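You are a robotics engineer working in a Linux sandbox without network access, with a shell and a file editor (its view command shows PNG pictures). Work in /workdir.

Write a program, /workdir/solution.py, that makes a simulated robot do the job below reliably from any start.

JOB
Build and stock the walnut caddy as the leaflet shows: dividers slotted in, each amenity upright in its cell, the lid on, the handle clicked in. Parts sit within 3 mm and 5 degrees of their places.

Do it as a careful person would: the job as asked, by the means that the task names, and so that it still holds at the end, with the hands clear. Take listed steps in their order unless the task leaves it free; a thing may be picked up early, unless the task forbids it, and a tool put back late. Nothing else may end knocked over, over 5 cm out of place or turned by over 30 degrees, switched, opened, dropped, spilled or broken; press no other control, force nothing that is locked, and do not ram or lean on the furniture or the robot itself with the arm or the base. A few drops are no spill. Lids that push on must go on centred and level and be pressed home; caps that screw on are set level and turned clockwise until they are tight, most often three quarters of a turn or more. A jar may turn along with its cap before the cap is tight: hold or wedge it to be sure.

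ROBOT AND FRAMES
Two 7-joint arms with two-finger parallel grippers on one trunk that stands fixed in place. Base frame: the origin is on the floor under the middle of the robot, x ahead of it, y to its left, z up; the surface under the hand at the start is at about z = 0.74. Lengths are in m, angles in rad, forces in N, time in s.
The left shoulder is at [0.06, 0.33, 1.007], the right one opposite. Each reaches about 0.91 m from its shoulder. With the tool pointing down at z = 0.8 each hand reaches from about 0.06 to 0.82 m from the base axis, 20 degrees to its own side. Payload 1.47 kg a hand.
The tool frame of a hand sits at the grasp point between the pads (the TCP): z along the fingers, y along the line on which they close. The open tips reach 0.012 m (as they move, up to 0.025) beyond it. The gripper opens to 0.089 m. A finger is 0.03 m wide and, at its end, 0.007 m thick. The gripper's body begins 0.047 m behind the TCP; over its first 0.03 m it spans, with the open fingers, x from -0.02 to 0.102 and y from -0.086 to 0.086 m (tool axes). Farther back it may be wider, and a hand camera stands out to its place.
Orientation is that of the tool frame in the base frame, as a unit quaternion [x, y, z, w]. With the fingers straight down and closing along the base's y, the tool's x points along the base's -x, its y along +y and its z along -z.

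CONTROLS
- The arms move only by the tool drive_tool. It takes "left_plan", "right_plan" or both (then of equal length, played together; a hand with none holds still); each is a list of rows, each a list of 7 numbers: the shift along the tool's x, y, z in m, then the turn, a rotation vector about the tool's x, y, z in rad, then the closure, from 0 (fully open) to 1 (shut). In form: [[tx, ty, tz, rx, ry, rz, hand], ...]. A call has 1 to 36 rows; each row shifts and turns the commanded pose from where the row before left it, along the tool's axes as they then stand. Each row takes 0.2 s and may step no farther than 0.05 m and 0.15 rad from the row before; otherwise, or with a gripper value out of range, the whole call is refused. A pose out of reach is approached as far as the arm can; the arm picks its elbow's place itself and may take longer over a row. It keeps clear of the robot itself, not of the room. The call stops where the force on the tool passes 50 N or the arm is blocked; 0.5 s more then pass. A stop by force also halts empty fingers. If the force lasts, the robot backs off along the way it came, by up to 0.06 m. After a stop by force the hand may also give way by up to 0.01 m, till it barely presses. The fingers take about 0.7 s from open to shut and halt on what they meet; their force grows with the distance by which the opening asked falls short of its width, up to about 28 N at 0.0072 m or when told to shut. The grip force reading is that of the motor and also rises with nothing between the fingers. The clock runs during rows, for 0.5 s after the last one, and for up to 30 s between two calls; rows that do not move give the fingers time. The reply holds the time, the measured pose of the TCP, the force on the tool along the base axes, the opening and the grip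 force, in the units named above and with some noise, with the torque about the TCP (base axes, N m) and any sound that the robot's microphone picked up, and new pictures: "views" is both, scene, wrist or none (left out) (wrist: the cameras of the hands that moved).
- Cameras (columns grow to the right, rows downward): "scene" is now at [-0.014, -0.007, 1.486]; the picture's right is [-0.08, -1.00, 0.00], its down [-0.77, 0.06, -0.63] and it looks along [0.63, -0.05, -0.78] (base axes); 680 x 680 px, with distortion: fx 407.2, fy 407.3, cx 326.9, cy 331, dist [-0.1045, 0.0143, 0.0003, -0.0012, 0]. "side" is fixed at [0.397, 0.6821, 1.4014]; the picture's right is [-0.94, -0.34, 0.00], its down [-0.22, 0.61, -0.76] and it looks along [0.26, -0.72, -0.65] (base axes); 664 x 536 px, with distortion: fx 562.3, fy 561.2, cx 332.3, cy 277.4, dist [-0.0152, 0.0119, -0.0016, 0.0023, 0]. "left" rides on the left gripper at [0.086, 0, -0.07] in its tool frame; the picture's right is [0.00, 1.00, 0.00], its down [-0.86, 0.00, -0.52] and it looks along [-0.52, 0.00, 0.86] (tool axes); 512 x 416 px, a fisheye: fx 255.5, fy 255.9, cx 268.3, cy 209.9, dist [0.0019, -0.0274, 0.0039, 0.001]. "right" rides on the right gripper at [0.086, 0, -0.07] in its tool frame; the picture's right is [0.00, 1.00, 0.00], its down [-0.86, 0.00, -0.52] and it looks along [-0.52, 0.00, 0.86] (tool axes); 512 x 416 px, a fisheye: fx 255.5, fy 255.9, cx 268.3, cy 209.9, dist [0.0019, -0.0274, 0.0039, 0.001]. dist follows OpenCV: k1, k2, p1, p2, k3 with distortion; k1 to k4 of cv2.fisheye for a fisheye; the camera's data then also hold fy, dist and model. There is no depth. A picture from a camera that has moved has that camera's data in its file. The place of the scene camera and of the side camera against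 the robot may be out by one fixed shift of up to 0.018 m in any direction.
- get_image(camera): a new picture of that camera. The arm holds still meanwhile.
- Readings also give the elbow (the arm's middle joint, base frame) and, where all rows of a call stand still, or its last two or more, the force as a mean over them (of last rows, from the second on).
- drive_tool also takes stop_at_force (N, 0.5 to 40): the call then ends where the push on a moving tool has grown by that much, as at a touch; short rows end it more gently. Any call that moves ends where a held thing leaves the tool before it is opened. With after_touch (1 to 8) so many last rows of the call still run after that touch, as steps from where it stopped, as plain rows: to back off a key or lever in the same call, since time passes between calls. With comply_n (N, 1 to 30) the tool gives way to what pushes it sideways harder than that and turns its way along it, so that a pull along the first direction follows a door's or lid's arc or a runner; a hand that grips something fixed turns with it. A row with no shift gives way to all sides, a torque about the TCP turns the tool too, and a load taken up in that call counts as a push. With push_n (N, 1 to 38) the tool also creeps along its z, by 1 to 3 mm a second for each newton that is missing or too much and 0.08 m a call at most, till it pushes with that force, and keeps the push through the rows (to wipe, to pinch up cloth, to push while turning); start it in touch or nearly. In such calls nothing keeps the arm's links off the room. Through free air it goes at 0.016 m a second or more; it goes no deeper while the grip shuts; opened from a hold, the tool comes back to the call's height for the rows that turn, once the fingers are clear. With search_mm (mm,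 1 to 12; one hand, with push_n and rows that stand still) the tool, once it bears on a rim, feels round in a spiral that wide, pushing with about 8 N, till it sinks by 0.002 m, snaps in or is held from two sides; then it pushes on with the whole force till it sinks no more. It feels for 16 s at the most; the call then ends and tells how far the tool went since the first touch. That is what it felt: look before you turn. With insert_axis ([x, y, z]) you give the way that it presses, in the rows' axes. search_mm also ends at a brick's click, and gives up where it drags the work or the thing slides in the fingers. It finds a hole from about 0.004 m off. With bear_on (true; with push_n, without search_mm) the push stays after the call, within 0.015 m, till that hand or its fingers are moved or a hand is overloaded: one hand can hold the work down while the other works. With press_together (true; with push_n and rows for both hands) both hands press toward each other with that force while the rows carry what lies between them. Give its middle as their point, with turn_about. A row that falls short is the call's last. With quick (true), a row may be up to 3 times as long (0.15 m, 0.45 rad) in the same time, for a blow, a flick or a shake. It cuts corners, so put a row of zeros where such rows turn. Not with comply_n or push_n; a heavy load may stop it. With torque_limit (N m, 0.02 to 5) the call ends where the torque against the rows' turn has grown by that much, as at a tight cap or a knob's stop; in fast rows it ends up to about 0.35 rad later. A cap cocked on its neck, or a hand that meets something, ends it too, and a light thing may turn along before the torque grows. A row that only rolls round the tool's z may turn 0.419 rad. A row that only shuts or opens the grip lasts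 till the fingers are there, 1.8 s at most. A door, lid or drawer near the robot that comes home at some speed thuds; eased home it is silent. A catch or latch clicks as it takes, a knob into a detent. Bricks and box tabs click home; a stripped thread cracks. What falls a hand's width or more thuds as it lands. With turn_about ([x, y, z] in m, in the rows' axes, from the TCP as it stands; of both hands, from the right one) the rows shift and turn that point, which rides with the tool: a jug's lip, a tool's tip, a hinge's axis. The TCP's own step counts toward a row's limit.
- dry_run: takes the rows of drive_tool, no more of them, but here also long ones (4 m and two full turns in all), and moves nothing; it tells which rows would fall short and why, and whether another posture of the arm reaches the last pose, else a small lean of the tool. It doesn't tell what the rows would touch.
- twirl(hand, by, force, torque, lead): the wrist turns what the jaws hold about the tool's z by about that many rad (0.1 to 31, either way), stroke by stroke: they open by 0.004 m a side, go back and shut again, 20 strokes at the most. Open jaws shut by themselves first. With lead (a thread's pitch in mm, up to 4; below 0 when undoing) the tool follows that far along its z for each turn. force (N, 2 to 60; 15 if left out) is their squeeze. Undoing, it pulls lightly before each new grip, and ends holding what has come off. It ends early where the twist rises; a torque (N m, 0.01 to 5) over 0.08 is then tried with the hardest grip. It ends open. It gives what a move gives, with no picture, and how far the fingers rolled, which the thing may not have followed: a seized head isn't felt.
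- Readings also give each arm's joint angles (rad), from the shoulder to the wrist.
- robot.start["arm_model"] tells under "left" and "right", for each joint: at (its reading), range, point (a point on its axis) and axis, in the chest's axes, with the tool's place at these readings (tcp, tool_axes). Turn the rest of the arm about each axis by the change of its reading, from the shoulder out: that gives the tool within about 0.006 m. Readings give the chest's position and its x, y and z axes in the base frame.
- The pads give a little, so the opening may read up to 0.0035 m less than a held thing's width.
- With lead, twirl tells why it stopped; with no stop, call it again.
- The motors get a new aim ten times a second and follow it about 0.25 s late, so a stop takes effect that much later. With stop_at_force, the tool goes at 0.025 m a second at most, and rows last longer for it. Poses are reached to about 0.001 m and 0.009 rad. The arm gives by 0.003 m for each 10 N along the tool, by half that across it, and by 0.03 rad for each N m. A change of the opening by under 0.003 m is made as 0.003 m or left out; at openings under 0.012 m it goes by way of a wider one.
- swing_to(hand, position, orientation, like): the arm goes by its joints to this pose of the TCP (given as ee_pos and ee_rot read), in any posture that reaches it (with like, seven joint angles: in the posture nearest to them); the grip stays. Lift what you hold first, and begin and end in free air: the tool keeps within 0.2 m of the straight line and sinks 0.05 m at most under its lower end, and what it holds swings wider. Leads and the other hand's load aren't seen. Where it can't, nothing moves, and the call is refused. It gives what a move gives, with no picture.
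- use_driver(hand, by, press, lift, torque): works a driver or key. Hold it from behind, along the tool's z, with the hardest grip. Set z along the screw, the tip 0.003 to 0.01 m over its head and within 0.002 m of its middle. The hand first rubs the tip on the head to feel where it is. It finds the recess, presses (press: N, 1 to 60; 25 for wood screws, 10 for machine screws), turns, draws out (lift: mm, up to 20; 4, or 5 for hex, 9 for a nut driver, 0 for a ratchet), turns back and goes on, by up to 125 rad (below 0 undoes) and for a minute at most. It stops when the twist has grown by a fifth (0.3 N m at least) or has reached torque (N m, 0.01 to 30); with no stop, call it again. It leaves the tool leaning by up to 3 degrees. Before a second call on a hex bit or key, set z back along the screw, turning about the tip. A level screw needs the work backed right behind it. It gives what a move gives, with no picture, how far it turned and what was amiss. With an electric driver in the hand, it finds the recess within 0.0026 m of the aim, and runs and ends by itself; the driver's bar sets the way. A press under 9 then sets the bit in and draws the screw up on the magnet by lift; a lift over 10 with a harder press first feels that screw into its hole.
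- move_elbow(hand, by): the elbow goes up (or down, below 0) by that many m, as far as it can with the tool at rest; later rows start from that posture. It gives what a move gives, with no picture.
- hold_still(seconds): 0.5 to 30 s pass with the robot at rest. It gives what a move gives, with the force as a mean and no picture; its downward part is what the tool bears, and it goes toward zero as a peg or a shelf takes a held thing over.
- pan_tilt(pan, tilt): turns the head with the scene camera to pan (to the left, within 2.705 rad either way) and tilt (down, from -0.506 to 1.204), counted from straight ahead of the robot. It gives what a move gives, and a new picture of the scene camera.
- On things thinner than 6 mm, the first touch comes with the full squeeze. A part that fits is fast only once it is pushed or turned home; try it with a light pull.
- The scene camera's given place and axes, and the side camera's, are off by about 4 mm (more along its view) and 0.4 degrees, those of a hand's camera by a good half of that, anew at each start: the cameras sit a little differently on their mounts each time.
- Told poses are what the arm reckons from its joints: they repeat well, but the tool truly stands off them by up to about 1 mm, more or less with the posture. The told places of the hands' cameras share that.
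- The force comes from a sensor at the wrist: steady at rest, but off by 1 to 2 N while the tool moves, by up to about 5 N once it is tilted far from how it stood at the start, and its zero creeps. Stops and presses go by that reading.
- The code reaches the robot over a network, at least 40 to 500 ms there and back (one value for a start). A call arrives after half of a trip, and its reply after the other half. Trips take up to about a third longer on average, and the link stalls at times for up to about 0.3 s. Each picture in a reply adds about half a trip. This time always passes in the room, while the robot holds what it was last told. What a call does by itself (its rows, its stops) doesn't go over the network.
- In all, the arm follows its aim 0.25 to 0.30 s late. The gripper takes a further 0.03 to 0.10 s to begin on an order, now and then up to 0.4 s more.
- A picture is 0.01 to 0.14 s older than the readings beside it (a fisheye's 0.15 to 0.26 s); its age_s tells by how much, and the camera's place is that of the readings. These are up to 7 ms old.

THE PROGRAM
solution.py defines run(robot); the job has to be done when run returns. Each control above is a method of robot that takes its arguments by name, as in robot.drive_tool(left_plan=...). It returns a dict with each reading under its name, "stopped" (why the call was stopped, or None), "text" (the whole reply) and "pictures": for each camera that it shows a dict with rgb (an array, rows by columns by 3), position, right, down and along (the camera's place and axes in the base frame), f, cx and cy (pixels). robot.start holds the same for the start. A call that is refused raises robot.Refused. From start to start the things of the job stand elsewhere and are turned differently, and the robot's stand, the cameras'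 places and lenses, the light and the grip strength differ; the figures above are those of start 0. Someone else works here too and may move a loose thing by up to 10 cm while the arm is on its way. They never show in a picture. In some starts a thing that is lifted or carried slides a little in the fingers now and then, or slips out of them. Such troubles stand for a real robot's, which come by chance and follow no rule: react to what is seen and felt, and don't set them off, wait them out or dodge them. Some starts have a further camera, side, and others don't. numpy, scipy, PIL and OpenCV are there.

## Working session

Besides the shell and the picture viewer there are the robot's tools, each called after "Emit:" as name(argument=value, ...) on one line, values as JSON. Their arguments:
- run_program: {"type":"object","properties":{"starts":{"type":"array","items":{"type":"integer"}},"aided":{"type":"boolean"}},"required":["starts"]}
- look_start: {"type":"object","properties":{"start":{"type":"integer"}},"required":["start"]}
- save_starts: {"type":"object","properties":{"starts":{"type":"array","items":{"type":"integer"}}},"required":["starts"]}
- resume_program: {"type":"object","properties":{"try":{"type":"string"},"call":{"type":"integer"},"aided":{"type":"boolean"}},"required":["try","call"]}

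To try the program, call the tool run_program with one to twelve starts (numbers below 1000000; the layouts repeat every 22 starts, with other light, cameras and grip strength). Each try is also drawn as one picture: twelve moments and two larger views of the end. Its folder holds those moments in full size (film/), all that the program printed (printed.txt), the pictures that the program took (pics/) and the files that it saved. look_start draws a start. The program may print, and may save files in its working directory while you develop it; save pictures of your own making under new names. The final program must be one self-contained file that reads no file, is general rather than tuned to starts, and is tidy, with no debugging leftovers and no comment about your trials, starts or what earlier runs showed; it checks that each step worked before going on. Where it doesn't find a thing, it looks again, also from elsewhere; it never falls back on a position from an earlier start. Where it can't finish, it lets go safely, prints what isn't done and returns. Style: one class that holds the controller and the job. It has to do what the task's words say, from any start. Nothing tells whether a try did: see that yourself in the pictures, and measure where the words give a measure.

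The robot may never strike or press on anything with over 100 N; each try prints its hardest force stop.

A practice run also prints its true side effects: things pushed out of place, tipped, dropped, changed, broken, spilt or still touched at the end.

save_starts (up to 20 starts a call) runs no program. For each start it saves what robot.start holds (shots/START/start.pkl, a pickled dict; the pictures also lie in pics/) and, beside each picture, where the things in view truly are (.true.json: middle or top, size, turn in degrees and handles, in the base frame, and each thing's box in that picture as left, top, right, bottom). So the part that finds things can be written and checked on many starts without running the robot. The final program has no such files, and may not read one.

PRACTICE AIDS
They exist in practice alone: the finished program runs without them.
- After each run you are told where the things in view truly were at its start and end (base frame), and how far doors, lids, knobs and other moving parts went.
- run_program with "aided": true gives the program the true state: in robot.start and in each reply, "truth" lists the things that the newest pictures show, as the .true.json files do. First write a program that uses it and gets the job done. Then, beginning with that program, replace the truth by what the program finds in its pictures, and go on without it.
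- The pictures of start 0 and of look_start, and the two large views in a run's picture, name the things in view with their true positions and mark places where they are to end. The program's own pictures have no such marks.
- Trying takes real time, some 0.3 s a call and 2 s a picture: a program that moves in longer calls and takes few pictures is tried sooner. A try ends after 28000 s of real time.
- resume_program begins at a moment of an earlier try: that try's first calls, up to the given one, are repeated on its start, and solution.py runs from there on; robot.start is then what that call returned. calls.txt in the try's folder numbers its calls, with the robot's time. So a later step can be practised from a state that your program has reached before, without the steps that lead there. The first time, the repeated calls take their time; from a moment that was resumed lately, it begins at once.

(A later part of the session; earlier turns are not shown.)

```bash
cd /workdir && cat src/30_vision.py src/50_class.py
```

```text
# ---------------------------------------------------------------- pictures

COARSE = 3
TONE_GRID = (np.sinh(np.linspace(-3, 3, 71)) / 9, np.sinh(np.linspace(-3.4, 2.6, 71)) / 9,
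             np.linspace(-2.2, 0.8, 21))


@lru_cache(maxsize=None)
def pixel_rays(lens, height, width):
    """Rays of every third pixel in the camera's axes, and which of them the lens shows."""
    fx, fy, cx, cy, *bend = lens
    pixels = lattice(np.arange(1.0, height + 1, COARSE), np.arange(1.0, width + 1, COARSE))
    flat = (pixels[:, ::-1] - [cx, cy]) / [fx, fy]
    angles = np.linspace(0, 1.4, 200)
    radius = np.linalg.norm(flat, axis=1)
    angle = np.interp(radius, angles * np.polyval([*bend[::-1], 1], angles ** 2), angles)
    rays = np.column_stack([unit(flat) * np.sin(angle)[:, None], np.cos(angle)])
    shown = (radius < 1.03) & (pixels > 4).all(1) & (pixels < [height - 5, width - 5]).all(1)
    return rays, shown, (-(-height // COARSE), -(-width // COARSE))


def make_view(hand, picture, tool_pose, gap):
    axes = np.column_stack([picture["right"], picture["down"], picture["along"]])
    told = pose(picture["position"], Rotation.from_matrix(axes).as_matrix())
    lens = (picture["f"], picture["fy"], picture["cx"], picture["cy"], *picture["dist"])
    image = cv2.GaussianBlur(np.asarray(picture["rgb"], np.float32), (0, 0), 0.6)
    return Record(hand=hand, image=image, lens=lens, told=told, frame=told, tool=tool_pose, gap=gap)


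def project(view, points):
    fx, fy, cx, cy, *bend = view.lens
    local = (points - view.frame[:3, 3]) @ view.frame[:3, :3]
    radius = np.hypot(local[..., 0], local[..., 1]) + 1e-9
    angle = np.arctan2(radius, local[..., 2]).clip(max=1.6)
    scale = angle * np.polyval([*bend[::-1], 1], angle ** 2) / radius
    return local[..., :2] * scale[..., None] * [fx, fy] + [cx, cy]


def lookup(image, pixels, scale=1):
    cells = (pixels + 0.5) / scale
    return image[cells[..., 1].clip(0, image.shape[0] - 1).astype(int),
                 cells[..., 0].clip(0, image.shape[1] - 1).astype(int)]


def sample(image, pixels):
    pixels = pixels.astype(np.float32)
    return cv2.remap(image, pixels[..., 0], pixels[..., 1], cv2.INTER_LINEAR,
                     borderMode=cv2.BORDER_REPLICATE)


def colour_numbers(solids):
    return np.array([list(COLOURS).index(solid.colour) for solid in solids] + [0])


def screen(view, solids):
    """Notes in the view how far its rays run till they meet the gripper or these solids, and what colour."""
    rays, shown, shape = pixel_rays(view.lens, *view.image.shape[:2])
    eye, rays = view.frame[:3, 3], rays @ view.frame[:3, :3].T
    parts = gripper(round(view.gap / MM)).solids
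    own = cast(eye, rays, placed(parts[:1] + parts[5:], view.tool), 1.2 * MM)[0]
    depth, which = cast(eye, rays, solids)
    depth = np.where(shown, np.minimum(own, depth + 4 * MM), 0)
    view.depth = ndimage.minimum_filter(depth.reshape(shape), 3)
    view.behind = colour_numbers(solids)[which].reshape(shape)


def unblocked(view, points, pixels):
    return np.linalg.norm(points - view.frame[:3, 3], axis=-1) < lookup(view.depth, pixels, COARSE)


def tones(image):
    """Red and blue against green, and brightness, all as logarithms."""
    logs = np.log(image + 4)
    return np.stack([logs[..., 0] - logs[..., 1], logs[..., 2] - logs[..., 1], logs.mean(-1)], -1)


def table_tone(views, height):
    """The table's colour in this camera: the commonest tint where the table should show."""
    points = lattice(np.arange(0.22, 0.8, 0.01), spread(0.6, 0.01), [height])
    found = []
    for view in views:
        screen(view, [])
        pixels = project(view, points)
        found.append(lookup(cv2.blur(view.image, (5, 5)), pixels)[unblocked(view, points, pixels)])
    found = np.vstack(found)
    tints = tones(found)[:, :2]
    alike = np.linalg.norm(tints[::len(tints) // 200 + 1, None] - tints, axis=2) < 0.025
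    return np.median(found[alike[alike.sum(1).argmax()]], axis=0)


def balanced(view, table):
    image = cv2.GaussianBlur(view.image, (0, 0), 0.7) * np.float32(120 / table)
    return tones(image) - np.float32([0, 0, np.log(124)])


@lru_cache(maxsize=None)
def palette():
    """How often each colour shows as each cell of a grid of tones; the last row stands for anything else."""
    cells = 100 * lattice(*TONE_GRID)
    density = np.zeros((len(COLOURS), len(cells)))
    for row, clusters in zip(density, COLOURS.values()):
        for share, *middle, a, b, c, ab, ac, bc in clusters:
            scatter = np.array([[1, ab, ac], [ab, 1, bc], [ac, bc, 1]]) * np.outer([a, b, c], [a, b, c])
            scatter += np.diag([1.0, 1.0, 100.0])
            square = ((cells - middle) @ np.linalg.inv(scatter) * (cells - middle)).sum(1)
            row += share * (1 + square / 5) ** -4 / np.sqrt(np.linalg.det(scatter))
    return np.float32(np.vstack([density, 0.15 * density.sum(0) + 1e-7]))


def likeness(view, colours, pixels):
    """How likely pixels are to show these colours rather than what is known to be there, or another."""
    cells = lookup(view.cells, pixels)
    own = palette()[colours, cells]
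    return own / (0.85 * own + 2 * palette()[lookup(view.behind, pixels, COARSE), cells] + palette()[-1, cells])


def classify(view, table):
    tone = balanced(view, table)
    view.cells = np.ravel_multi_index(
        [np.searchsorted((axis[1:] + axis[:-1]) / 2, tone[..., k]) for k, axis in enumerate(TONE_GRID)],
        [len(axis) for axis in TONE_GRID])


# ---------------------------------------------------------------- finding shapes by colour

def silhouette(shape, frame, eye, count):
    """Points on the side of a shape that faces an eye and points just beside it, with their solids."""
    local = apply(invert(frame), eye)
    ahead = unit(shape.middle - local)
    across = unit(np.cross(ahead, X if abs(ahead[0]) < 0.8 else Y))
    basis = np.array([across, np.cross(ahead, across)])
    rays = shape.cloud - local
    span = np.linalg.norm(shape.middle - local)
    flat = rays @ basis.T * (span / np.maximum(rays @ ahead, 0.3 * span))[:, None]
    low, high = flat.min(0) - 8 * MM, flat.max(0) + 8 * MM
    step = max(1.5 * MM, (high - low).max() / 90)
    grid = [np.arange(a, b, step) for a, b in zip(low, high)]
    rays = unit(lattice(*grid) @ basis + span * ahead)
    depth, which = cast(local, rays, shape.solids)
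    empty = (which < 0).reshape(len(grid[0]), -1)
    apart, nearest = ndimage.distance_transform_edt(empty, return_indices=True)
    nearest, apart = np.ravel_multi_index(nearest, empty.shape).ravel(), apart.ravel() * step
    points = apply(frame, local + rays * depth[nearest, None].clip(max=9))
    groups = []
    for group in (apart == 0, (apart > 1.4 * MM) & (apart < 4.6 * MM + step)):
        group = np.random.default_rng(0).permutation(np.flatnonzero(group))[:count]
        groups.append((points[group], which[nearest[group]]))
    return groups


def agreement(views, thing, frame, offsets, count=120):
    """How well the colours in the views agree with a thing at this pose plus each offset."""
    colours = colour_numbers(thing.shape.solids)
    total, weight = np.zeros(len(offsets)), np.full(len(offsets), 0.25)
    centres = apply(frame, thing.shape.middle) + offsets
    for view in views:
        if (lookup(view.depth, project(view, centres), COARSE) == 0).all():
            continue
        means, shares = [], []
        for points, which in silhouette(thing.shape, frame, view.frame[:3, 3], count):
            points = points + offsets[:, None]
            pixels = project(view, points)
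            seen = unblocked(view, points, pixels)
            means.append((likeness(view, colours[which], pixels) * seen).sum(1) / (seen.sum(1) + 2))
            shares.append(seen.sum(1) / max(1, len(which)))
        total += shares[0] * (means[0] - 0.8 * means[1])
        weight += shares[0]
    return total / weight


def likely_spots(views, thing, half, centre):
    """Where a level slice round a centre has a patch of the thing's colours: (x, y, yaw), the likeliest first."""
    step = 3 * MM
    xs, ys = centre[0] + spread(0.33, step), centre[1] + spread(0.6, step)
    points = lattice(xs, ys, centre[2:])
    colours = dict.fromkeys(colour_numbers(thing.shape.solids)[:-1])
    total, weight = 0, 0.5
    for view in views:
        pixels = project(view, points)
        seen = unblocked(view, points, pixels)
        value = sum(share * likeness(view, colour, pixels) for share, colour in zip((1, 0.6), colours))
        total, weight = total + seen * value, weight + seen
    layer = np.float32(total / weight).reshape(len(xs), len(ys))
    yaws = [0.0] if half[0] < 0.05 else spread(np.pi / 2, 3 * DEG)[1:]
    axis = spread(np.hypot(*half) + 0.015, step)
    scores = []
    for yaw in yaws:
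        over = np.abs(lattice(axis, axis) @ turn(Z * yaw)[:2, :2]) - half
        over = over.max(1) if len(yaws) > 1 else np.linalg.norm(over + half, axis=1) - half[0]
        inside, beside = over < 0, (over > 4 * MM) & (over < 0.014)
        kernel = inside / inside.sum() - 0.8 * beside / beside.sum()
        scores.append(cv2.filter2D(layer, -1, np.float32(kernel).reshape(len(axis), -1)))
    best = np.max(scores, 0)
    rows, columns = np.nonzero((best == ndimage.maximum_filter(best, 11)) & (best > 0.05))
    order = np.argsort(-best[rows, columns])[:5]
    return [(xs[i], ys[j], yaws[np.argmax([s[i, j] for s in scores])])
            for i, j in zip(rows[order], columns[order])]


def best_views(views, point, count=4):
    """The nearest views in which nothing hides a point."""
    points = point + lattice(*[spread(0.015, 0.015)] * 2, [0.01])
    merits = [unblocked(view, points, project(view, points)).mean() ** 2
              / np.linalg.norm(point - view.frame[:3, 3]) for view in views]
    return [views[k] for k in np.argsort(merits)[::-1][:count]]


def climb(views, thing, frame, step, angle, shifts=(X, Y), turns=(Z,)):
    """Shifts and turns a thing, along and about these axes, to where the colours agree best."""
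    for _ in range(12):
        offsets = lattice(*[spread(2 * step, step)] * len(shifts)) @ shifts
        centre = apply(frame, thing.shape.middle)
        trials = [frame] + [turned(frame, axis * a, centre) for axis in turns for a in (-angle, angle)]
        scores = np.array([agreement(views, thing, trial, offsets, 150) for trial in trials])
        trial, offset = np.unravel_index(scores.argmax(), scores.shape)
        frame = shifted(trials[trial], offsets[offset])
        if scores.max() < scores[0].max() + 0.01:
            step, angle = step / 2, angle / 2
        if step < 0.6 * MM:
            break
    return frame, scores.max()


# ---------------------------------------------------------------- fitting shapes to edges

def outline(shape, frame, eye):
    """The edges and side lines of a shape that an eye sees: points and directions."""
    local = apply(invert(frame), eye)
    edges = [shape.edges]
    for solid in shape.solids:
        if solid.round and solid.half[2] > 3.6 * MM:
            radius, half = solid.half[0] / MM, solid.half[2] / MM - 1
            seen = apply(invert(solid.frame), local) / MM
            opening = np.arccos(min(1.0, radius / np.hypot(seen[0], seen[1])))
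            for angle in heading(seen) + np.array([-opening, opening]):
                x, y = radius * np.cos(angle), radius * np.sin(angle)
                side = line((x, y, -half), (x, y, half))
                edges.append(np.hstack([apply(solid.frame, side[:, :3]), side[:, 3:] @ solid.frame[:3, :3].T]))
    edges = np.vstack(edges)
    rays = edges[:, :3] - local
    edges = edges[cast(local, unit(rays), shape.solids, -1.1 * MM)[0] > np.linalg.norm(rays, axis=1)]
    return apply(frame, edges[:, :3]), edges[:, 3:] @ frame[:3, :3].T


def edge_offsets(view, pixels, normals, reach):
    """Offset along each normal to the likeliest edge within reach, and whether there is one."""
    steps = np.arange(-reach - 1.5, reach + 1.6, 0.5)
    tangents = normals[:, ::-1] * [1, -1]
    track = pixels[:, None] + steps[:, None] * normals[:, None]
    profile = sum(sample(view.image, track + k * tangents[:, None]) for k in (-1.2, 0, 1.2)) / 3
    slope = np.linalg.norm(profile[:, 2:] - profile[:, :-2], axis=2)
    peak = (slope[:, 1:-1] >= slope[:, :-2]) & (slope[:, 1:-1] > slope[:, 2:]) & (slope[:, 1:-1] > 3)
    merit = peak * np.sqrt(slope[:, 1:-1]) * np.exp(-0.5 * (steps[2:-2] / reach) ** 2)
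    best, rows = merit.argmax(1), np.arange(len(pixels))
    before, at, after = (slope[rows, best + k] for k in range(3))
    offsets = steps[best + 2] + 0.25 * (before - after) / np.minimum(before - 2 * at + after, -1e-6)
    return offsets, merit.max(1) > 0


def edge_evidence(view, shape, frame, reach):
    """Outline points, how their pixels move across the edge with them, and how far they should."""
    points, directions = outline(shape, frame, view.frame[:3, 3])
    pixels = project(view, points)
    keep = unblocked(view, points, pixels)
    points, directions, pixels = points[keep], directions[keep], pixels[keep]
    if not len(points):
        return points, points, np.zeros(0), np.zeros(0, bool)
    rates = (project(view, points[:, None] + 1e-5 * np.eye(3)) - pixels[:, None]) / 1e-5
    normals = unit(np.einsum("ni,nij->nj", directions, rates))[:, ::-1] * [1, -1]
    return (points, np.einsum("nij,nj->ni", rates, normals), *edge_offsets(view, pixels, normals, reach))


def fit_edges(views, shape, frame, slack, axes=np.eye(3), reaches=(4, 3, 2, 1.5), mount=None):
    """Moves a shape onto the edges in the views.

    slack holds how far it may shift along and turn about the axes. With mount, the camera's error
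    on its hand is fitted too. Gives the pose, the share of the outline that lies on edges, and
    that error.
    """
    mount_slack = [4 * MM] * 3 + [0.008] * 3 if mount is not None else [1e-7] * 6
    wobble = [0.3 * MM if len(views) > 1 else 1e-7] * (3 * len(views))
    prior = np.diag(np.array([*slack, *mount_slack, *wobble]) ** -2.0)
    state, start, centre = np.zeros(len(prior)), frame, apply(frame, shape.middle)
    if mount is not None:
        state[6:12] = mount
    for reach in reaches:
        rows, wanted, count = [], [], 0
        for k, view in enumerate(views):
            own = slice(12 + 3 * k, 15 + 3 * k)
            points, rates, offsets, found = edge_evidence(view, shape, shifted(frame, state[own]), reach)
            row = np.zeros((len(points), len(state)))
            row[:, :3], row[:, 3:6] = rates @ axes, np.cross(points - centre, rates) @ axes
            row[:, 6:9] = -rates @ view.frame[:3, :3]
            row[:, 9:12] = -np.cross(points - view.frame[:3, 3], rates) @ view.frame[:3, :3]
            row[:, own] = rates
            rows.append(row[found])
            wanted.append(offsets[found])
            count += len(points)
        rows, wanted, step = np.vstack(rows), np.concatenate(wanted), 0 * state
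        for _ in range(8):
            weights = 1 / (1 + ((rows @ step - wanted) / max(0.35, 0.2 * reach)) ** 2)
            step = np.linalg.solve(rows.T @ (rows * weights[:, None]) + prior,
                                   rows.T @ (weights * wanted) - prior @ state)
        state = state + step
        frame = shifted(turned(start, axes @ state[3:6], centre), axes @ state[:3])
        if mount is not None:
            for view in views:
                view.frame = view.told @ pose(state[6:9], turn(state[9:12]))
    support = (np.abs(rows @ step - wanted) < 0.8).sum() / (count + 20)
    return frame, support, state[6:12]


def merit(views, thing, frame, support):
    """How well the pictures bear out a pose: about 1.2 when they do, under 0.6 when they don't."""
    return agreement(views, thing, frame, np.zeros((1, 3)), 400)[0] + 0.6 * support


def is_round_upright(shape, frame):
    return shape.symmetry > 4 and abs(frame[2, 2]) > 0.99


def settle(views, thing, frame):
    """Fits a thing to the edges that stays at its height and tilt. Gives its pose and merit."""
    lean, rise = 0.003 if abs(frame[2, 2]) > 0.99 else 0.02, MM if len(views) > 1 else 0.05 * MM
    slack = [4 * MM, 4 * MM, rise, lean, lean, 1e-5 if is_round_upright(thing.shape, frame) else 0.1]
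    frame, support, _ = fit_edges(views, thing.shape, frame, slack)
    return frame, merit(views, thing, frame, support)


def refine(views, thing, frame):
    """Like settle, for a thing that may be some way off."""
    turns = [] if is_round_upright(thing.shape, frame) else [Z]
    angle = 1.5 * DEG if is_long(thing.shape) else 8 * DEG
    return settle(views, thing, climb(views, thing, frame, 2 * MM, angle, turns=turns)[0])


def refine_freely(views, thing, frame):
    """Fits a thing that may lean on something. It has to fit clearly better to count as much."""
    half = thing.shape.half
    angles = np.minimum(0.25, 9 * MM / np.sqrt(half @ half - half ** 2))
    frame, _ = climb(views, thing, frame, 3 * MM, 1.0, np.eye(3), frame[:3, :3].T * angles[:, None])
    frame, support, _ = fit_edges(views, thing.shape, frame, [3 * MM] * 3 + [0.1] * 3)
    return frame, merit(views, thing, frame, support) - 0.08


def contrast(views, shape, frame):
    """How clearly a shape's marks show at a pose: over 1 if they are there, None if they are out of sight.

    The jar's mark is the shade just inside its rim.
    """
    points, found = apply(frame, shape.marks.points), []
    for view in views:
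        rays, pixels = view.frame[:3, 3] - points, project(view, points)
        facing = (unit(rays) @ frame[:3, :3] * shape.marks.normals).sum(1) > 0.65
        seen = facing & unblocked(view, points, pixels) & (np.linalg.norm(rays, axis=1) < 0.26)
        if seen.sum() > max(0.9 * facing.sum(), 0.4 * len(points)):
            logs = np.log(view.image.mean(2) + 4)
            shade = lookup(cv2.GaussianBlur(logs, (0, 0), 2.5) - cv2.GaussianBlur(logs, (0, 0), 1.0), pixels[seen])
            found.append(np.median(shade if shape.kind == "jar" else np.abs(shade)))
    return np.median(found) / shape.marks.level if found else None


def right_way_up(views, shape, frame):
    """This pose or the upended one, as the marks tell; None if they are out of sight in both."""
    own, other = (contrast(views, shape, trial) for trial in (frame, upended(shape, frame)))
    log("   marks", own, other)
    if own is None and other is None:
        return None
    return upended(shape, frame) if (other or 1) > 1.12 * (own or 1) else frame


def first(results):
    return next(filter(None, results), None)


def other_hand(hand):
    return HANDS[hand == "left"]


class CaddyBuilder:
    """The controller of both arms and the job."""

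    def __init__(self, robot):
        self.robot = robot
        self.reading = dict(robot.start)
        axes = Rotation.from_matrix(np.array(robot.start["chest axes"]).T).as_matrix()
        chest = pose(robot.start["chest position"], axes)
        self.arms = {hand: make_arm(robot.start["arm_model"][hand], chest) for hand in HANDS}
        self.aim = {hand: self.tool_pose(hand) for hand in HANDS}
        self.asked_gap = dict.fromkeys(HANDS, OPEN)
        self.mount = {hand: np.zeros(6) for hand in HANDS}
        self.table_colour = {}
        self.parked = set()
        self.snaps = 0
        self.station = None
        self.tops = [box((570, 0, TABLE_HEIGHT / MM - 50), (400, 900, 50))]
        self.fixtures = []

        self.tray = self.make_thing("tray", tray_shape())
        long, short = divider_shape(209, (-52, 0, 52), 24), divider_shape(157, (-26, 26), 6)
        self.dividers = [self.make_thing("long divider", long, (x * PITCH, 0, FLOOR), 90) for x in (-0.5, 0.5)]
        self.dividers += [self.make_thing("short divider", short, (0, y * PITCH, FLOOR)) for y in (-1, 0, 1)]
        shapes = [bottle_shape] * 4 + [carton_shape] * 4 + [pot_shape] * 3 + [jar_shape]
        self.amenities = []
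        for (row, column), shape in zip(product(range(3), range(4)), shapes):
            name, colour = ROWS[row][column]
            cell = ((1 - row) * PITCH, (1.5 - column) * PITCH, FLOOR)
            self.amenities.append(self.make_thing(name, shape(colour), cell))
        self.jar = self.amenities[-1]
        self.lid = self.make_thing("lid", lid_shape(), self.jar.place[:3, 3] + Z * LID_SEAT)
        self.handle = self.make_thing("handle", handle_shape(), (0, 0, HANDLE_SEAT), 90)
        self.leaflet = self.make_thing("leaflet", leaflet_shape())
        self.steps = [*self.dividers, *self.amenities[:8], self.jar, *self.amenities[8:11], self.lid, self.handle]
        self.things = [self.tray, self.leaflet, *self.steps]

    @staticmethod
    def make_thing(name, shape, position=(0, 0, 0), yaw=0):
        """place: where it belongs on the tray; pose: where it was last; sure: that it is still there."""
        return Record(name=name, shape=shape, place=pose(position, turn(Z * yaw * DEG)), pose=None, sure=False,
                      hand=None, grip=None, width=None, done=False, tries=0, misses=0, setbacks=[])

    def lose(self, thing):
        """Gives up a thing's pose. It stays an obstacle, set down where it was, until it is found."""
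        if thing.hand:
            thing.pose = at_height(thing.pose, min(thing.pose[2, 3], self.station[2, 3] + RIM))
        thing.sure, thing.hand, thing.done = False, None, False

    def solids(self, hand, without=None, doubtful=True):
        """Everything known that is in this hand's way, but for one thing and what it holds."""
        other = other_hand(hand)
        found = self.tops + self.fixtures
        for thing in self.things:
            if thing is not without and thing.pose is not None and thing.hand != hand and (thing.sure or doubtful):
                found += placed(thing.shape.solids, thing.pose)
        if self.load(other):
            links = forward(self.arms[other], self.joints(other))[1][0] / MM
            found += placed(gripper(round(self.gap(other) / MM)).solids, self.tool_pose(other))
            found += [rod(links[3], links[5], 90), rod(links[5], links[6], 90)]
        return found

    # ------------------------------------------------------------ moving

    def tool_pose(self, hand):
        rotation = Rotation.from_quat(self.reading[hand + "_ee_rot"]).as_matrix()
        return pose(self.reading[hand + "_ee_pos"], rotation)

    def joints(self, hand):
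        return np.array([self.reading[hand + "_joint angles"]])

    def gap(self, hand):
        return self.reading[hand + "_finger_gap"]

    def force(self, hand):
        return np.array(self.reading[hand + "_ft_force"])

    def torque(self, hand):
        return np.array(self.reading[hand + "_ft_torque"])

    def load(self, hand):
        return next((thing for thing in self.things if thing.hand == hand), None)

    def holds(self, hand):
        return self.gap(hand) > self.asked_gap[hand] + 1.5 * MM

    def play(self, hand, rows, **options):
        """Runs rows of a shift and a turn each. Tells whether they ran to their end."""
        closure = float(np.clip(1 - self.asked_gap[hand] / OPEN, 0, 1))
        rows = [[*map(float, row), closure] for row in rows]
        self.parked.discard(hand)
        load = self.load(hand)
        for k in range(0, len(rows), 36):
            reply = self.robot.drive_tool(**{hand + "_plan": rows[k:k + 36]}, **options)
            self.reading.update(reply)
            self.snaps += "snap" in reply["text"]
            if load:
                load.pose = self.tool_pose(hand) @ load.grip
                if "left the tool" in (reply["stopped"] or "") or not self.holds(hand):
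                    self.lose(load)
            if reply["stopped"] or "out of reach" in reply["text"] or (load and not load.hand):
                self.aim[hand] = self.tool_pose(hand)
                return False
        return True

    def drive(self, hand, path, step=0.04, angle=0.13, **options):
        """Takes the tool along straight ways through these poses and lets it come to rest."""
        poses = [self.aim[hand], *along([self.aim[hand], *path], step, angle)]
        moves = [invert(a) @ b for a, b in zip(poses, poses[1:])]
        rows = [[*move[:3, 3], *Rotation.from_matrix(move[:3, :3]).as_rotvec()] for move in moves]
        self.aim[hand] = path[-1]
        return self.play(hand, rows + [[0] * 6] * 2, **options)

    def feel_to(self, hand, goal, force, step=5 * MM):
        """Moves straight to a pose, ending at a touch. Tells whether it met nothing."""
        return self.drive(hand, [goal], step=step, angle=0.03, stop_at_force=force)

    def set_gap(self, hand, gap):
        if abs(gap - self.asked_gap[hand]) > 0.5 * MM:
            self.asked_gap[hand] = gap
            self.play(hand, [[0] * 6] * 3)

    def swing(self, hand, goal, posture):
        try:
            self.reading.update(self.robot.swing_to(
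                hand=hand, position=goal[:3, 3].tolist(), like=posture.tolist(),
                orientation=Rotation.from_matrix(goal[:3, :3]).as_quat().tolist()))
        except self.robot.Refused:
            return False
        self.parked.discard(hand)
        arrived = not self.reading["stopped"] and np.linalg.norm((self.tool_pose(hand) - goal)[:3, 3]) < 3 * MM
        self.aim[hand] = goal if arrived else self.tool_pose(hand)
        return arrived

    # ------------------------------------------------------------ planning ways

    @staticmethod
    def room(poses, gap, solids, load=None):
        """Least clearance of the gripper, and of points that ride with it, over some poses."""
        parts = gripper(round(gap / MM))
        cloud, room = parts.cloud, parts.room
        if load is not None:
            cloud, room = np.vstack([cloud, load]), np.concatenate([room, np.zeros(len(load))])
        return clearance(np.vstack([apply(p, cloud) for p in poses]), solids, np.tile(room, len(poses)))

    def route(self, start, goal, gap, solids, load=None):
        """The lowest way from one tool pose to another that passes clear of everything."""
        for height in np.arange(min(start[2, 3], goal[2, 3]), PERCH_HEIGHT + 0.05, 0.012):
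            ends = [at_height(end, max(height, end[2, 3])) for end in (start, goal)]
            if all(self.room([end], gap, solids, load) > 0.012 for end in ends) and \
                    self.room(along(ends, 0.02, 0.15), gap, solids, load) > 0.012:
                return [start, *ends, goal]
        return None

    def entry(self, hand, path, gap):
        """A way from a perch to the start of a path, and postures there that can follow both."""
        arm = self.arms[hand]
        if max(overreach(arm, p) for p in path) > 0:
            return None
        top = perch(arm, path[0])
        joints = postures(arm, top)
        if not len(joints) or ease(arm, joints, [top, *path]).max() < 0 \
                or self.room([top], OPEN, self.solids(hand)) < 0.027:
            return None
        way = self.route(top, path[0], gap, self.solids(hand))
        if way is None:
            return None
        spare = ease(arm, joints, way + path[1:])
        order = np.argsort(0.04 * np.abs(joints - self.joints(hand)).sum(1) - spare)
        return Record(way=way, postures=joints[order[spare[order] > 0]]) if spare.max() > 0 else None

    def rise(self, hand):
        """Takes the hand up to a perch."""
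        for _ in range(3):
            here = self.aim[hand]
            top = perch(self.arms[hand], here)
            if here[2, 3] > PERCH_HEIGHT - 0.035 and here[0, 3] < 0.63:
                return
            way = self.route(here, top, self.gap(hand), self.solids(hand)) or [at_height(here, PERCH_HEIGHT), top]
            self.drive(hand, way)

    def swing_is_clear(self, hand, posture):
        arm, joints = self.arms[hand], np.linspace(self.joints(hand)[0], posture, 25)
        links = link_room(arm, joints)
        return (links.min() >= min(0, links[0] - 0.05)
                and self.room(forward(arm, joints)[0], self.gap(hand), self.solids(hand)) > 0.025)

    def enter(self, hand, path, gap):
        """Brings the empty hand to the start of a path, in a posture that can follow all of it."""
        arm = self.arms[hand]
        if not self.load(other_hand(hand)):
            self.park(other_hand(hand))
        way = self.route(self.aim[hand], path[0], max(gap, self.gap(hand)), self.solids(hand))
        if way is None or ease(arm, self.joints(hand), way + path[1:])[0] < 0.15:
            entry = self.entry(hand, path, gap)
            if entry is None:
                return False
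            self.rise(hand)
            way = entry.way
            if not any(self.swing_is_clear(hand, p) and self.swing(hand, way[0], p) for p in entry.postures):
                return False
        self.asked_gap[hand] = gap
        return self.drive(hand, way[1:])

    def park(self, hand):
        """Takes the hand out to its own side. Where no swing is clear, it first goes straight that way."""
        arm = self.arms[hand]
        goal = overhead(arm, PARK[0], PARK[1] * side_of(arm))
        joints = postures(arm, goal)
        for _ in range(5):
            if hand in self.parked:
                return
            self.rise(hand)
            merit = ease(arm, joints, [goal, goal]) - 0.04 * np.abs(joints - self.joints(hand)).sum(1)
            if any(self.swing_is_clear(hand, p) and self.swing(hand, goal, p) for p in joints[np.argsort(-merit)]):
                self.parked.add(hand)
            else:
                self.drive(hand, [shifted(self.aim[hand], unit((goal - self.aim[hand])[:3, 3]) * 0.08)])
        raise RuntimeError(f"the {hand} arm can't get clear")
```

```bash
cd /workdir && cat src/55_look.py src/60_plan.py
```

```text
    # ------------------------------------------------------------ looking

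    def look(self, hand):
        reply = self.robot.get_image(camera=hand)
        self.reading.update(reply)
        view = make_view(hand, reply["pictures"][hand], self.tool_pose(hand), self.gap(hand))
        view.frame = view.told @ pose(self.mount[hand][:3], turn(self.mount[hand][3:]))
        if hand in self.table_colour:
            classify(view, self.table_colour[hand])
        return view

    def look_from(self, hand, poses, enough=99):
        """Pictures from those of the poses that the hand can get to."""
        views = []
        for goal in poses:
            if len(views) < enough and overreach(self.arms[hand], goal) < -0.015 \
                    and self.room([goal], OPEN, self.solids(hand)) > 0.025 and self.enter(hand, [goal], OPEN):
                views.append(self.look(hand))
        return views

    def look_at(self, hand, point, yaws, lean=0.25):
        """One picture of a point, taken along the first of these bearings that the hand can."""
        poses = [aimed(point, yaw, lean + extra, distance) for distance in (0.2, 0.26, 0.33)
                 for extra in (0, 0.3) for yaw in yaws]
        return self.look_from(hand, poses, 1)

    def survey(self, hand, repeat=0):
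        """Pictures of this hand's half of the table from high up, from other places at each repeat."""
        arm = self.arms[hand]
        spots = np.array([PARK, (0.66, 0.36), (0.62, 0.12), (0.38, 0.08)]) - repeat * np.array([0.03, 0.05])
        views = self.look_from(hand, [overhead(arm, x, y * side_of(arm)) for x, y in spots])
        if hand not in self.table_colour:
            self.table_colour[hand] = table_tone(views, TABLE_HEIGHT)
            for view in views:
                classify(view, self.table_colour[hand])
        return views

    def screen_for(self, thing, views):
        for view in views:
            solids, load = self.solids(view.hand, thing, False)[len(self.tops):], self.load(view.hand)
            screen(view, solids + (placed(load.shape.solids, load.pose) if load and load is not thing else []))

    def find_tray(self, views):
        """Searches for the empty tray. Tells whether it is found."""
        self.screen_for(self.tray, views)
        for x, y, yaw in likely_spots(views, self.tray, self.tray.shape.half[:2], [0.58, 0, TABLE_HEIGHT + 0.035])[:2]:
            frame = pose((x, y, TABLE_HEIGHT + MAT), turn(Z * yaw))
            frame, score = climb(views, self.tray, frame, 4 * MM, 2 * DEG)
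            if score > 0.3:
                self.tray.pose, self.tray.sure = frame, True
                self.furnish()
                return True
        return False

    def calibrate(self, hand, views):
        """Looks at the tray from all round to learn how the camera sits on this hand.

        Adds its pictures to the views, and tells whether they agree with the tray's outline.
        """
        arm, centre = self.arms[hand], self.tray.pose[:3, 3]
        side, poses = side_of(arm), []
        outward = azimuth(arm, centre)
        for yaw, lean, height in ((0.5, 0.45, 0.18), (0.5, 0, 0.17), (1.6, 0, 0.14), (2.2, -0.3, 0.19),
                                  (3.0, 0, 0.17), (3.7, 0, 0.14), (4.7, 0, 0.17)):
            goal = tool(centre + Z * height, outward + side * yaw, lean)
            goal = shifted(goal, -goal[:3, 2] * [0.1, 0.1, 0] - goal[:3, 0] * [0.02, 0.02, 0])
            while overreach(arm, goal) > -0.025:
                goal = shifted(goal, turn(Z * outward) @ X * -0.01)
            poses.append(goal)
        views += self.look_from(hand, poses)
        self.screen_for(self.tray, views)
        slack = [0.01, 0.01, 2 * MM, 1e-5, 1e-5, 0.05]
        frame, support, mount = fit_edges(views, self.tray.shape, self.tray.pose, slack,
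                                          reaches=(9, 7, 6, 5, 4, 3, 2, 1.5, 1.5), mount=self.mount[hand])
        log("calibrate", hand, len(views), support)
        if support > 0.6:
            self.tray.pose, self.mount[hand] = frame, mount
        return support > 0.6

    def furnish(self):
        """Lays out the surroundings about the tray."""
        self.station = self.tray.pose
        self.tops, self.fixtures = (placed(solids, self.station) for solids in workbench())
        self.leaflet.pose, self.leaflet.sure = self.station @ pose((0.24, -0.005, -MAT)), True

    def fit_leaflet(self, views):
        """Fits the leaflet to the edges of its tint, in which its printed lines hardly show."""
        self.screen_for(self.leaflet, views)
        offsets = lattice(spread(0.02, 0.01), spread(0.2, 0.01), [0])
        best = offsets[agreement(views, self.leaflet, self.leaflet.pose, offsets, 600).argmax()]
        frame, _ = climb(views, self.leaflet, shifted(self.leaflet.pose, best), 3 * MM, DEG)
        tints = [Record(**{**vars(view), "image": tones(view.image) * np.float32([200, 200, 0])}) for view in views]
        slack = [0.01, 0.01, 1e-5, 1e-5, 1e-5, 0.03]
        frame, support, _ = fit_edges(tints, self.leaflet.shape, frame, slack, reaches=(9, 7, 5, 4, 3, 2))
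        log("leaflet", apply(invert(self.station), frame[:3, 3]), desc(frame), support)
        if support > 0.3:
            self.leaflet.pose = frame

    def get_bearings(self):
        """Finds the tray and the leaflet, and calibrates both hand cameras. Gives the pictures."""
        self.park("left")
        for repeat in range(3):
            right, left = self.survey("right", repeat), self.survey("left", repeat)
            if self.find_tray(left + right) and self.calibrate("left", left) and self.calibrate("right", right):
                self.furnish()
                self.fit_leaflet(left + right)
                return left + right
        raise RuntimeError("the tray is not to be seen")

    # ------------------------------------------------------------ finding things

    def levels(self, thing, x, y, floor):
        """Heights near this floor of what a loose thing may rest on near here."""
        mat = self.tops[1]
        beyond = (np.abs(apply(invert(mat.frame), [x, y, 0])) - mat.half)[:2].max()
        found = [self.station[2, 3]] * bool(beyond < 0.03) + [self.station[2, 3] - MAT] * bool(beyond > -0.03)
        for solid in self.solids("left", thing, False)[len(self.tops):]:
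            top = solid.frame[2, 3] + np.abs(solid.frame[2, :3]) @ solid.half
            if distance(np.array([[x, y, top]]), solid)[0] < thing.shape.half.max() \
                    and all(abs(top - level) > 6 * MM for level in found):
                found.append(top)
        return [level for level in found if abs(level - self.station[2, 3] - floor) < 0.022]

    def trials(self, thing, views, floors, tilts):
        """Rough poses of a thing at these tilts and near these floors, the likeliest first."""
        shape, found = thing.shape, []
        reach = 0.012 if is_long(shape) else 0.02
        for floor, group in product(floors, [[tilt] for tilt in tilts] if is_long(shape) else [tilts]):
            height, half = section(shape, group[0])
            centre = self.station[:3, 3] + [0.03, 0, floor + height]
            for x, y, yaw in likely_spots(views, thing, half, centre):
                near = best_views(views, np.array([x, y, centre[2]]))
                offsets = lattice(x + spread(reach, reach / 3), y + spread(reach, reach / 3),
                                  self.levels(thing, x, y, floor))
                for frame in [f for tilt in group for f in resting_poses(shape, tilt, yaw) if len(offsets)]:
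                    scores = agreement(near, thing, shifted(frame, offsets.mean(0)), offsets - offsets.mean(0), 60)
                    found.append((scores.max(), shifted(frame, offsets[scores.argmax()])))
        found.sort(key=lambda trial: -trial[0])
        return [frame for score, frame in found[:5] if score > 0.7 * found[0][0] > 0]

    def is_possible(self, thing, frame):
        """Whether a thing could be here, given the other things."""
        shape, others = thing.shape, self.solids("left", thing, False)
        return misfit(shape, frame, self.goal(thing))[0] < 0.012 or (
            clearance(apply(frame, shape.cloud), others) > -4.5 * MM
            and clearance(apply(frame, [shape.core]), others) > MM)

    def find(self, thing, views, guess=None):
        """Searches for a thing, first as it mostly rests. Gives its likeliest pose and that pose's merit."""
        self.screen_for(thing, views)
        shape, best = thing.shape, (guess, 0)
        usual = shape.tilts[:1 if is_long(shape) else 2]
        for floors, tilts in (((0,), usual), ((0, 0.03, 0.065), shape.tilts)):
            trials = self.trials(thing, views, floors, tilts) + ([] if guess is None else [guess])
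            trials = [(best_views(views, apply(frame, shape.core)), thing, frame) for frame in trials]
            fits = [refine(*trial) for trial in trials]
            if max([score for _, score in fits], default=0) < 1.15:
                fits += [refine_freely(*trial) for trial in trials[:2 * len(floors)]]
            best = max([best] + [fit for fit in fits if self.is_possible(thing, fit[0])], key=lambda fit: fit[1])
            log("   find", thing.name, len(views), desc(best[0]), round(best[1], 2))
            if best[1] > 1.05:
                break
        return best

    def close_views(self, thing, frame):
        """Pictures of a pose from three sides, other ones at each try."""
        point = at_height(frame @ pose(thing.shape.core), TABLE_HEIGHT + 0.035)[:3, 3]
        hand = HANDS[bool(point[1] < 0)]
        outward, side = azimuth(self.arms[hand], point), side_of(self.arms[hand])
        outward += side * 0.2 * ((thing.tries + thing.misses) % 3)
        return [view for yaws in ([0.4, 0.7], [1.3, 1.1, 0.9], [2.4, 2.1, 1.8, 5.3, 5.6])
                for view in self.look_at(hand, point, outward + side * np.array(yaws))]

    def orient(self, thing, views):
        """Tells a thing's top from its bottom by its marks, with a look at each side that these views lack."""
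        shape = thing.shape
        if not shape.marks or (is_long(shape) and not thing.tries and tilt_of(thing.pose) < 5 * DEG):
            return
        for frame, hand in product((thing.pose, upended(shape, thing.pose)), HANDS):
            normal = frame[:3, :3] @ shape.marks.normals[0]
            if normal[2] > -0.5 and contrast(views, shape, frame) is None:
                point = apply(frame, shape.middle) + normal * (0 if is_long(shape) else shape.half[2])
                lean = np.clip(np.arccos(min(1.0, normal[2])), 0.2, 0.95) - 0.4
                bearing = heading(-normal) if normal[2] < 0.9 else azimuth(self.arms[hand], point)
                views = views + self.look_at(hand, point, bearing + np.array([0, 0.4, -0.4]), lean)
                self.screen_for(thing, views)
        frame = right_way_up(views, shape, thing.pose)
        if frame is not None:
            thing.pose = frame

    def locate(self, thing):
        """Looks for a thing from near where it may be, and over the whole table in between. Tells if it is found."""
        guess = thing.pose
        for repeat, enough in enumerate((FOUND, FOUND, LIKELY)):
            views = [] if guess is None else self.close_views(thing, guess)
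            if views:
                frame, score = self.find(thing, views, guess)
                if score > (CONFIRMED if misfit(thing.shape, frame, self.goal(thing))[0] < 6 * MM else enough):
                    sunk = min(0.0, clearance(apply(frame, thing.shape.cloud), self.tops))
                    thing.pose, thing.sure, thing.misses = shifted(frame, -Z * sunk), True, 0
                    self.orient(thing, views)
                    for view in views:
                        self.review(view, thing)
                    return True
            guess, _ = self.find(thing, views + self.survey("left", repeat) + self.survey("right", repeat), guess)
        thing.misses += 1
        return False

    def take_stock(self, views):
        """Finds every loose thing, the strongly coloured ones first."""
        for thing in sorted(self.steps, key=lambda t: (t.shape.solids[0].colour in PALE, not is_long(t.shape))):
            thing.pose, score = self.find(thing, views)
            thing.sure = score > FOUND
            if thing.sure and is_long(thing.shape):
                self.fixtures += placed(holder(thing.shape), thing.pose)
        for thing in self.steps:
            if thing.sure and thing.shape.marks and tilt_of(thing.pose) > 20 * DEG:
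                self.lose(thing)
        for group in (self.dividers[:2], self.dividers[2:]):
            found = [thing for thing in group if thing.sure]
            poses = sorted((thing.pose for thing in found), key=lambda f: np.linalg.norm((f - self.station)[:3, 3]))
            for thing, frame in zip(found, poses):
                thing.pose = frame

    def track(self, thing, views):
        """Corrects a thing's pose by these views. Tells whether it is about where it was."""
        self.screen_for(thing, views)
        near, far = settle(views, thing, thing.pose), refine(views, thing, thing.pose)
        frame, score = far if far[1] > near[1] + 0.05 else near
        log("   track", thing.name, desc(frame), round(score, 2), "moved", ((frame - thing.pose)[:3, 3] / MM).round(1))
        if score < CONFIRMED:
            self.lose(thing)
            return False
        marked = thing.shape.marks and not is_long(thing.shape)
        seen = right_way_up(views, thing.shape, frame) if marked else None
        thing.pose = frame if seen is None else seen
        return True

    def review(self, view, seen):
        """Gives up the other loose things that this picture should show and doesn't. Tells whether all are there."""
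        missing = False
        for thing in self.steps:
            if thing is not seen and thing.sure and not thing.done and not thing.hand and not is_long(thing.shape) \
                    and np.linalg.norm((thing.pose - view.frame)[:3, 3]) < 0.35:
                self.screen_for(thing, [view])
                points = silhouette(thing.shape, thing.pose, view.frame[:3, 3], 120)[0][0]
                offsets = lattice(*[spread(4 * MM, 4 * MM)] * 2, [0])
                if unblocked(view, points, project(view, points)).mean() > 0.7 \
                        and agreement([view], thing, thing.pose, offsets).max() < 0.1:
                    log("   missing", thing.name, agreement([view], thing, thing.pose, offsets).max())
                    self.lose(thing)
                    missing = True
        return not missing

    def sight_tray(self, view):
        """The tray's pose as one picture shows it, or None."""
        self.screen_for(self.tray, [view])
        slack = [3 * MM, 3 * MM, 0.5 * MM, 1e-5, 1e-5, 0.02]
        frame, support, _ = fit_edges([view], self.tray.shape, self.tray.pose, slack)
        log("   tray", view.hand, desc(frame), round(support, 2))
        return frame if support > 0.5 else None

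    def aligned(self, views):
        """Shifts each view's camera so that the tray is seen where it is taken to be."""
        for view in views:
            seen = self.sight_tray(view)
            if seen is not None:
                view.frame = self.tray.pose @ invert(seen) @ view.frame
        return views

    def move_tray(self, frame):
        change = frame @ invert(self.tray.pose)
        for thing in self.steps:
            if not thing.hand and (thing.done or self.is_seated(thing)):
                thing.pose = change @ thing.pose
        self.tray.pose = frame

    def follow_tray(self, view):
        """Takes the tray, with all that is in it, to be where this picture shows it."""
        frame = self.sight_tray(view)
        self.tray.sure = frame is not None
        if self.tray.sure:
            self.move_tray(frame)
        return self.tray.sure

    def locate_tray(self, repeat):
        """Searches round about for a tray that isn't where it was. Tells whether it is found."""
        views = self.survey("left", repeat) + self.survey("right", repeat)
        for view in views:
            screen(view, [])
        start = at_height(self.tray.pose, self.station[2, 3])
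        offsets = lattice(*[spread(0.105, 0.007)] * 2, [0])
        trials = [turned(start, Z * a * DEG, start[:3, 3]) for a in spread(30, 6)]
        scores = np.array([agreement(views, self.tray, trial, offsets) for trial in trials])
        trial, offset = np.unravel_index(scores.argmax(), scores.shape)
        self.move_tray(climb(views, self.tray, shifted(trials[trial], offsets[offset]), 3 * MM, 2 * DEG)[0])
        self.screen_for(self.tray, views)
        slack = [0.01, 0.01, MM, 1e-5, 1e-5, 0.05]
        frame, support, _ = fit_edges(views, self.tray.shape, self.tray.pose, slack, reaches=(7, 5, 4, 3, 2, 1.5))
        log("   locate tray", desc(frame), support)
        self.tray.sure = support > 0.4
        if self.tray.sure:
            self.move_tray(frame)
        return self.tray.sure

    # ------------------------------------------------------------ planning transfers

    def options(self, thing, hands, holds, sources, targets):
        """Every hand, hold and pair of poses by which a thing might go, each with a first cost."""
        found = []
        for hand, hold in product(hands, holds):
            starts = [make_end(self.arms[hand], thing.shape, hold, *pair) for pair in sources]
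            ends = [make_end(self.arms[hand], thing.shape, hold, *pair) for pair in targets if any(starts)]
            failed = [before for used, before in thing.setbacks if used == hand]
            for source in filter(None, starts):
                repeats = sum(np.abs(source.tool - before).max() < 0.3 for before in failed)
                cost = hold.cost + source.cost + 0.3 * len(failed) + repeats
                found += [Record(thing=thing, hand=hand, hold=hold, source=source, target=target,
                                 cost=cost + target.cost + 0.15 * abs(source.winding - target.winding))
                          for target in ends if target and repeats < 3 and abs(source.winding - target.winding) < 2.9]
        return found

    def plan(self, thing, goals, purpose, holds=None, hands=HANDS):
        """The easiest transfer of a thing to one of these poses, or None.

        Its purpose is "home", "aside", "nudge" (within its cell) or "relay" (to the other hand).
        """
        shape, present = thing.shape, self.solids(hands[0], without=thing)
        later = self.solids(thing.hand or hands[0], without=thing)
        margin = np.interp(thing.tries, [3, 7], [0, -1.5]) * MM
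        sources = [(frame, 0.0) for frame in alike(shape, thing.pose)]
        if shape.kind == "divider" and not holds:
            sources += [(frame @ pose(rotation=turn(X * a * DEG)), 1.0) for frame, _ in sources for a in (-4, 4)]
        targets = [(frame, 0.0) for goal in goals for frame in alike(shape, goal)]
        options = self.options(thing, hands, holds or shape.holds, sources, targets)
        queue = [(option.cost, k, False, option) for k, option in enumerate(options)]
        heapq.heapify(queue)
        tries = 0
        while queue and tries < 25:
            cost, k, measured, option = heapq.heappop(queue)
            ends = ((option.source, present), (option.target, later))
            if not all(end.reachable is not False and self.room_at(end, option.hold.width + SNUG, solids) > margin
                       for end, solids in ends):
                continue
            if not measured:
                cost += sum(2 * np.exp(-end.room / (2.5 * MM)) for end, _ in ends)
                heapq.heappush(queue, (cost, k, True, option))
            elif all(self.can_reach(option.hand, end) for end, _ in ends):
                tries += 1
                if self.complete(option, present, later):
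                    option.purpose = purpose
                    return option
        return None

    def can_reach(self, hand, end):
        if end.reachable is None:
            end.reachable = self.entry(hand, [hover(self.arms[hand], end.tool), end.tool], 0) is not None
        return end.reachable

    def room_at(self, end, gap, solids):
        """Clearance of the gripper on its way down to a hold."""
        if end.room is None:
            end.room = self.room([backed(end.tool, h) for h in (0, 0.02, 0.045)], gap, solids)
        return end.room

    def complete(self, option, present, later):
        """Adds the whole path and the opening to an option. Tells whether the arm can follow it."""
        arm, width = self.arms[option.hand], option.hold.width
        start, end = option.source.tool, option.target.tool
        way = self.route(start, end, width, later, apply(invert(option.hold.tool), option.thing.shape.cloud))
        if way is None:
            return False
        descent = [backed(start, h) for h in (0, 0.02, 0.045)]
        option.gap = next((width + extra for extra in (0.022, 0.014)
                           if self.room(descent, width + extra, present) > min(5 * MM, option.source.room)),
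                          width + SNUG)
        option.path = [hover(arm, start), *way, hover(arm, end)]
        return self.entry(option.hand, option.path, option.gap) is not None

    def free_poses(self, thing, tilt):
        """Poses at this tilt at clear places beside the mat, those that suit both arms first."""
        shape, solids = thing.shape, self.solids("left", without=thing)[1:]
        yaws = (90,) if is_long(shape) else range(90, 271, 30) if tilt % 180 else (0, 30, 60)[:12 // shape.symmetry]
        frames = [resting(shape, tilt * DEG, yaw * DEG) for yaw in yaws or (0,)]
        spots = lattice(np.arange(0.32, 0.6, 0.03), spread(0.45, 0.05), [self.station[2, 3] - MAT])
        rooms = np.array([clearance(apply(frames[0], shape.cloud[::5]) + spot, solids, enough=0.08) for spot in spots])
        order = np.argsort(np.abs(spots[:, 1]) + np.abs(spots[:, 0] - 0.38) - 6 * rooms)
        return [shifted(frame, spots[k]) for k in order[rooms[order] > 0.03][:3] for frame in frames]

    def plan_from(self, frame, thing, *task, **options):
        """The transfer that would be planned if the thing were at this pose."""
        before, thing.pose = thing.pose, frame
        plan = self.plan(thing, *task, **options)
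        thing.pose = before
        return plan

    def plans_aside(self, thing, tilt, holds):
        """Transfers to each new clear pose at this tilt in turn, the easiest first."""
        goals, frame = self.free_poses(thing, tilt), thing.pose
        while True:
            goals = [goal for goal in goals if np.greater(misfit(thing.shape, goal, frame), [0.02, 15 * DEG]).any()]
            plan = self.plan(thing, goals, "aside", holds)
            if not plan:
                return
            yield plan
            frame = plan.target.frame

    def plan_detour(self, thing, awkward=False):
        """A transfer to a clear place: as nearly upright as can be, and so that the next can right it further."""
        shape = thing.shape
        holds = spare_holds(shape, thing.pose) if awkward or is_long(shape) else shape.holds
        if is_long(shape):
            tilts = (88, -88) if thing is self.handle else [min(tilt_of(thing.pose) / DEG, 155)]
            return first(first(self.plans_aside(thing, tilt, holds)) for tilt in tilts)
        better, poor = [], None
        for tilt in shape.tilts:
            for plan in self.plans_aside(thing, tilt, holds):
                if not better or self.plan_from(plan.target.frame, thing, better, "aside"):
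                    return plan
                poor = poor or plan
            better += self.free_poses(thing, tilt)
        return poor

    def plan_relay(self, thing):
        """A transfer of a long thing that lies flat to where the other hand can take it by its top."""
        for hand in sorted(HANDS, key=lambda h: np.linalg.norm(thing.pose[:3, 3] - shoulder(self.arms[h]))):
            side = side_of(self.arms[hand])
            meeting = pose((0.45, 0, 0.96), turn(X * side * 45 * DEG)) @ pose(-thing.shape.core)
            plan = self.plan(thing, [meeting], "relay", thing.shape.relays, [hand])
            if plan and self.plan_from(meeting, thing, [self.goal(thing)], "home", hands=[other_hand(hand)]):
                return plan
        return None
```

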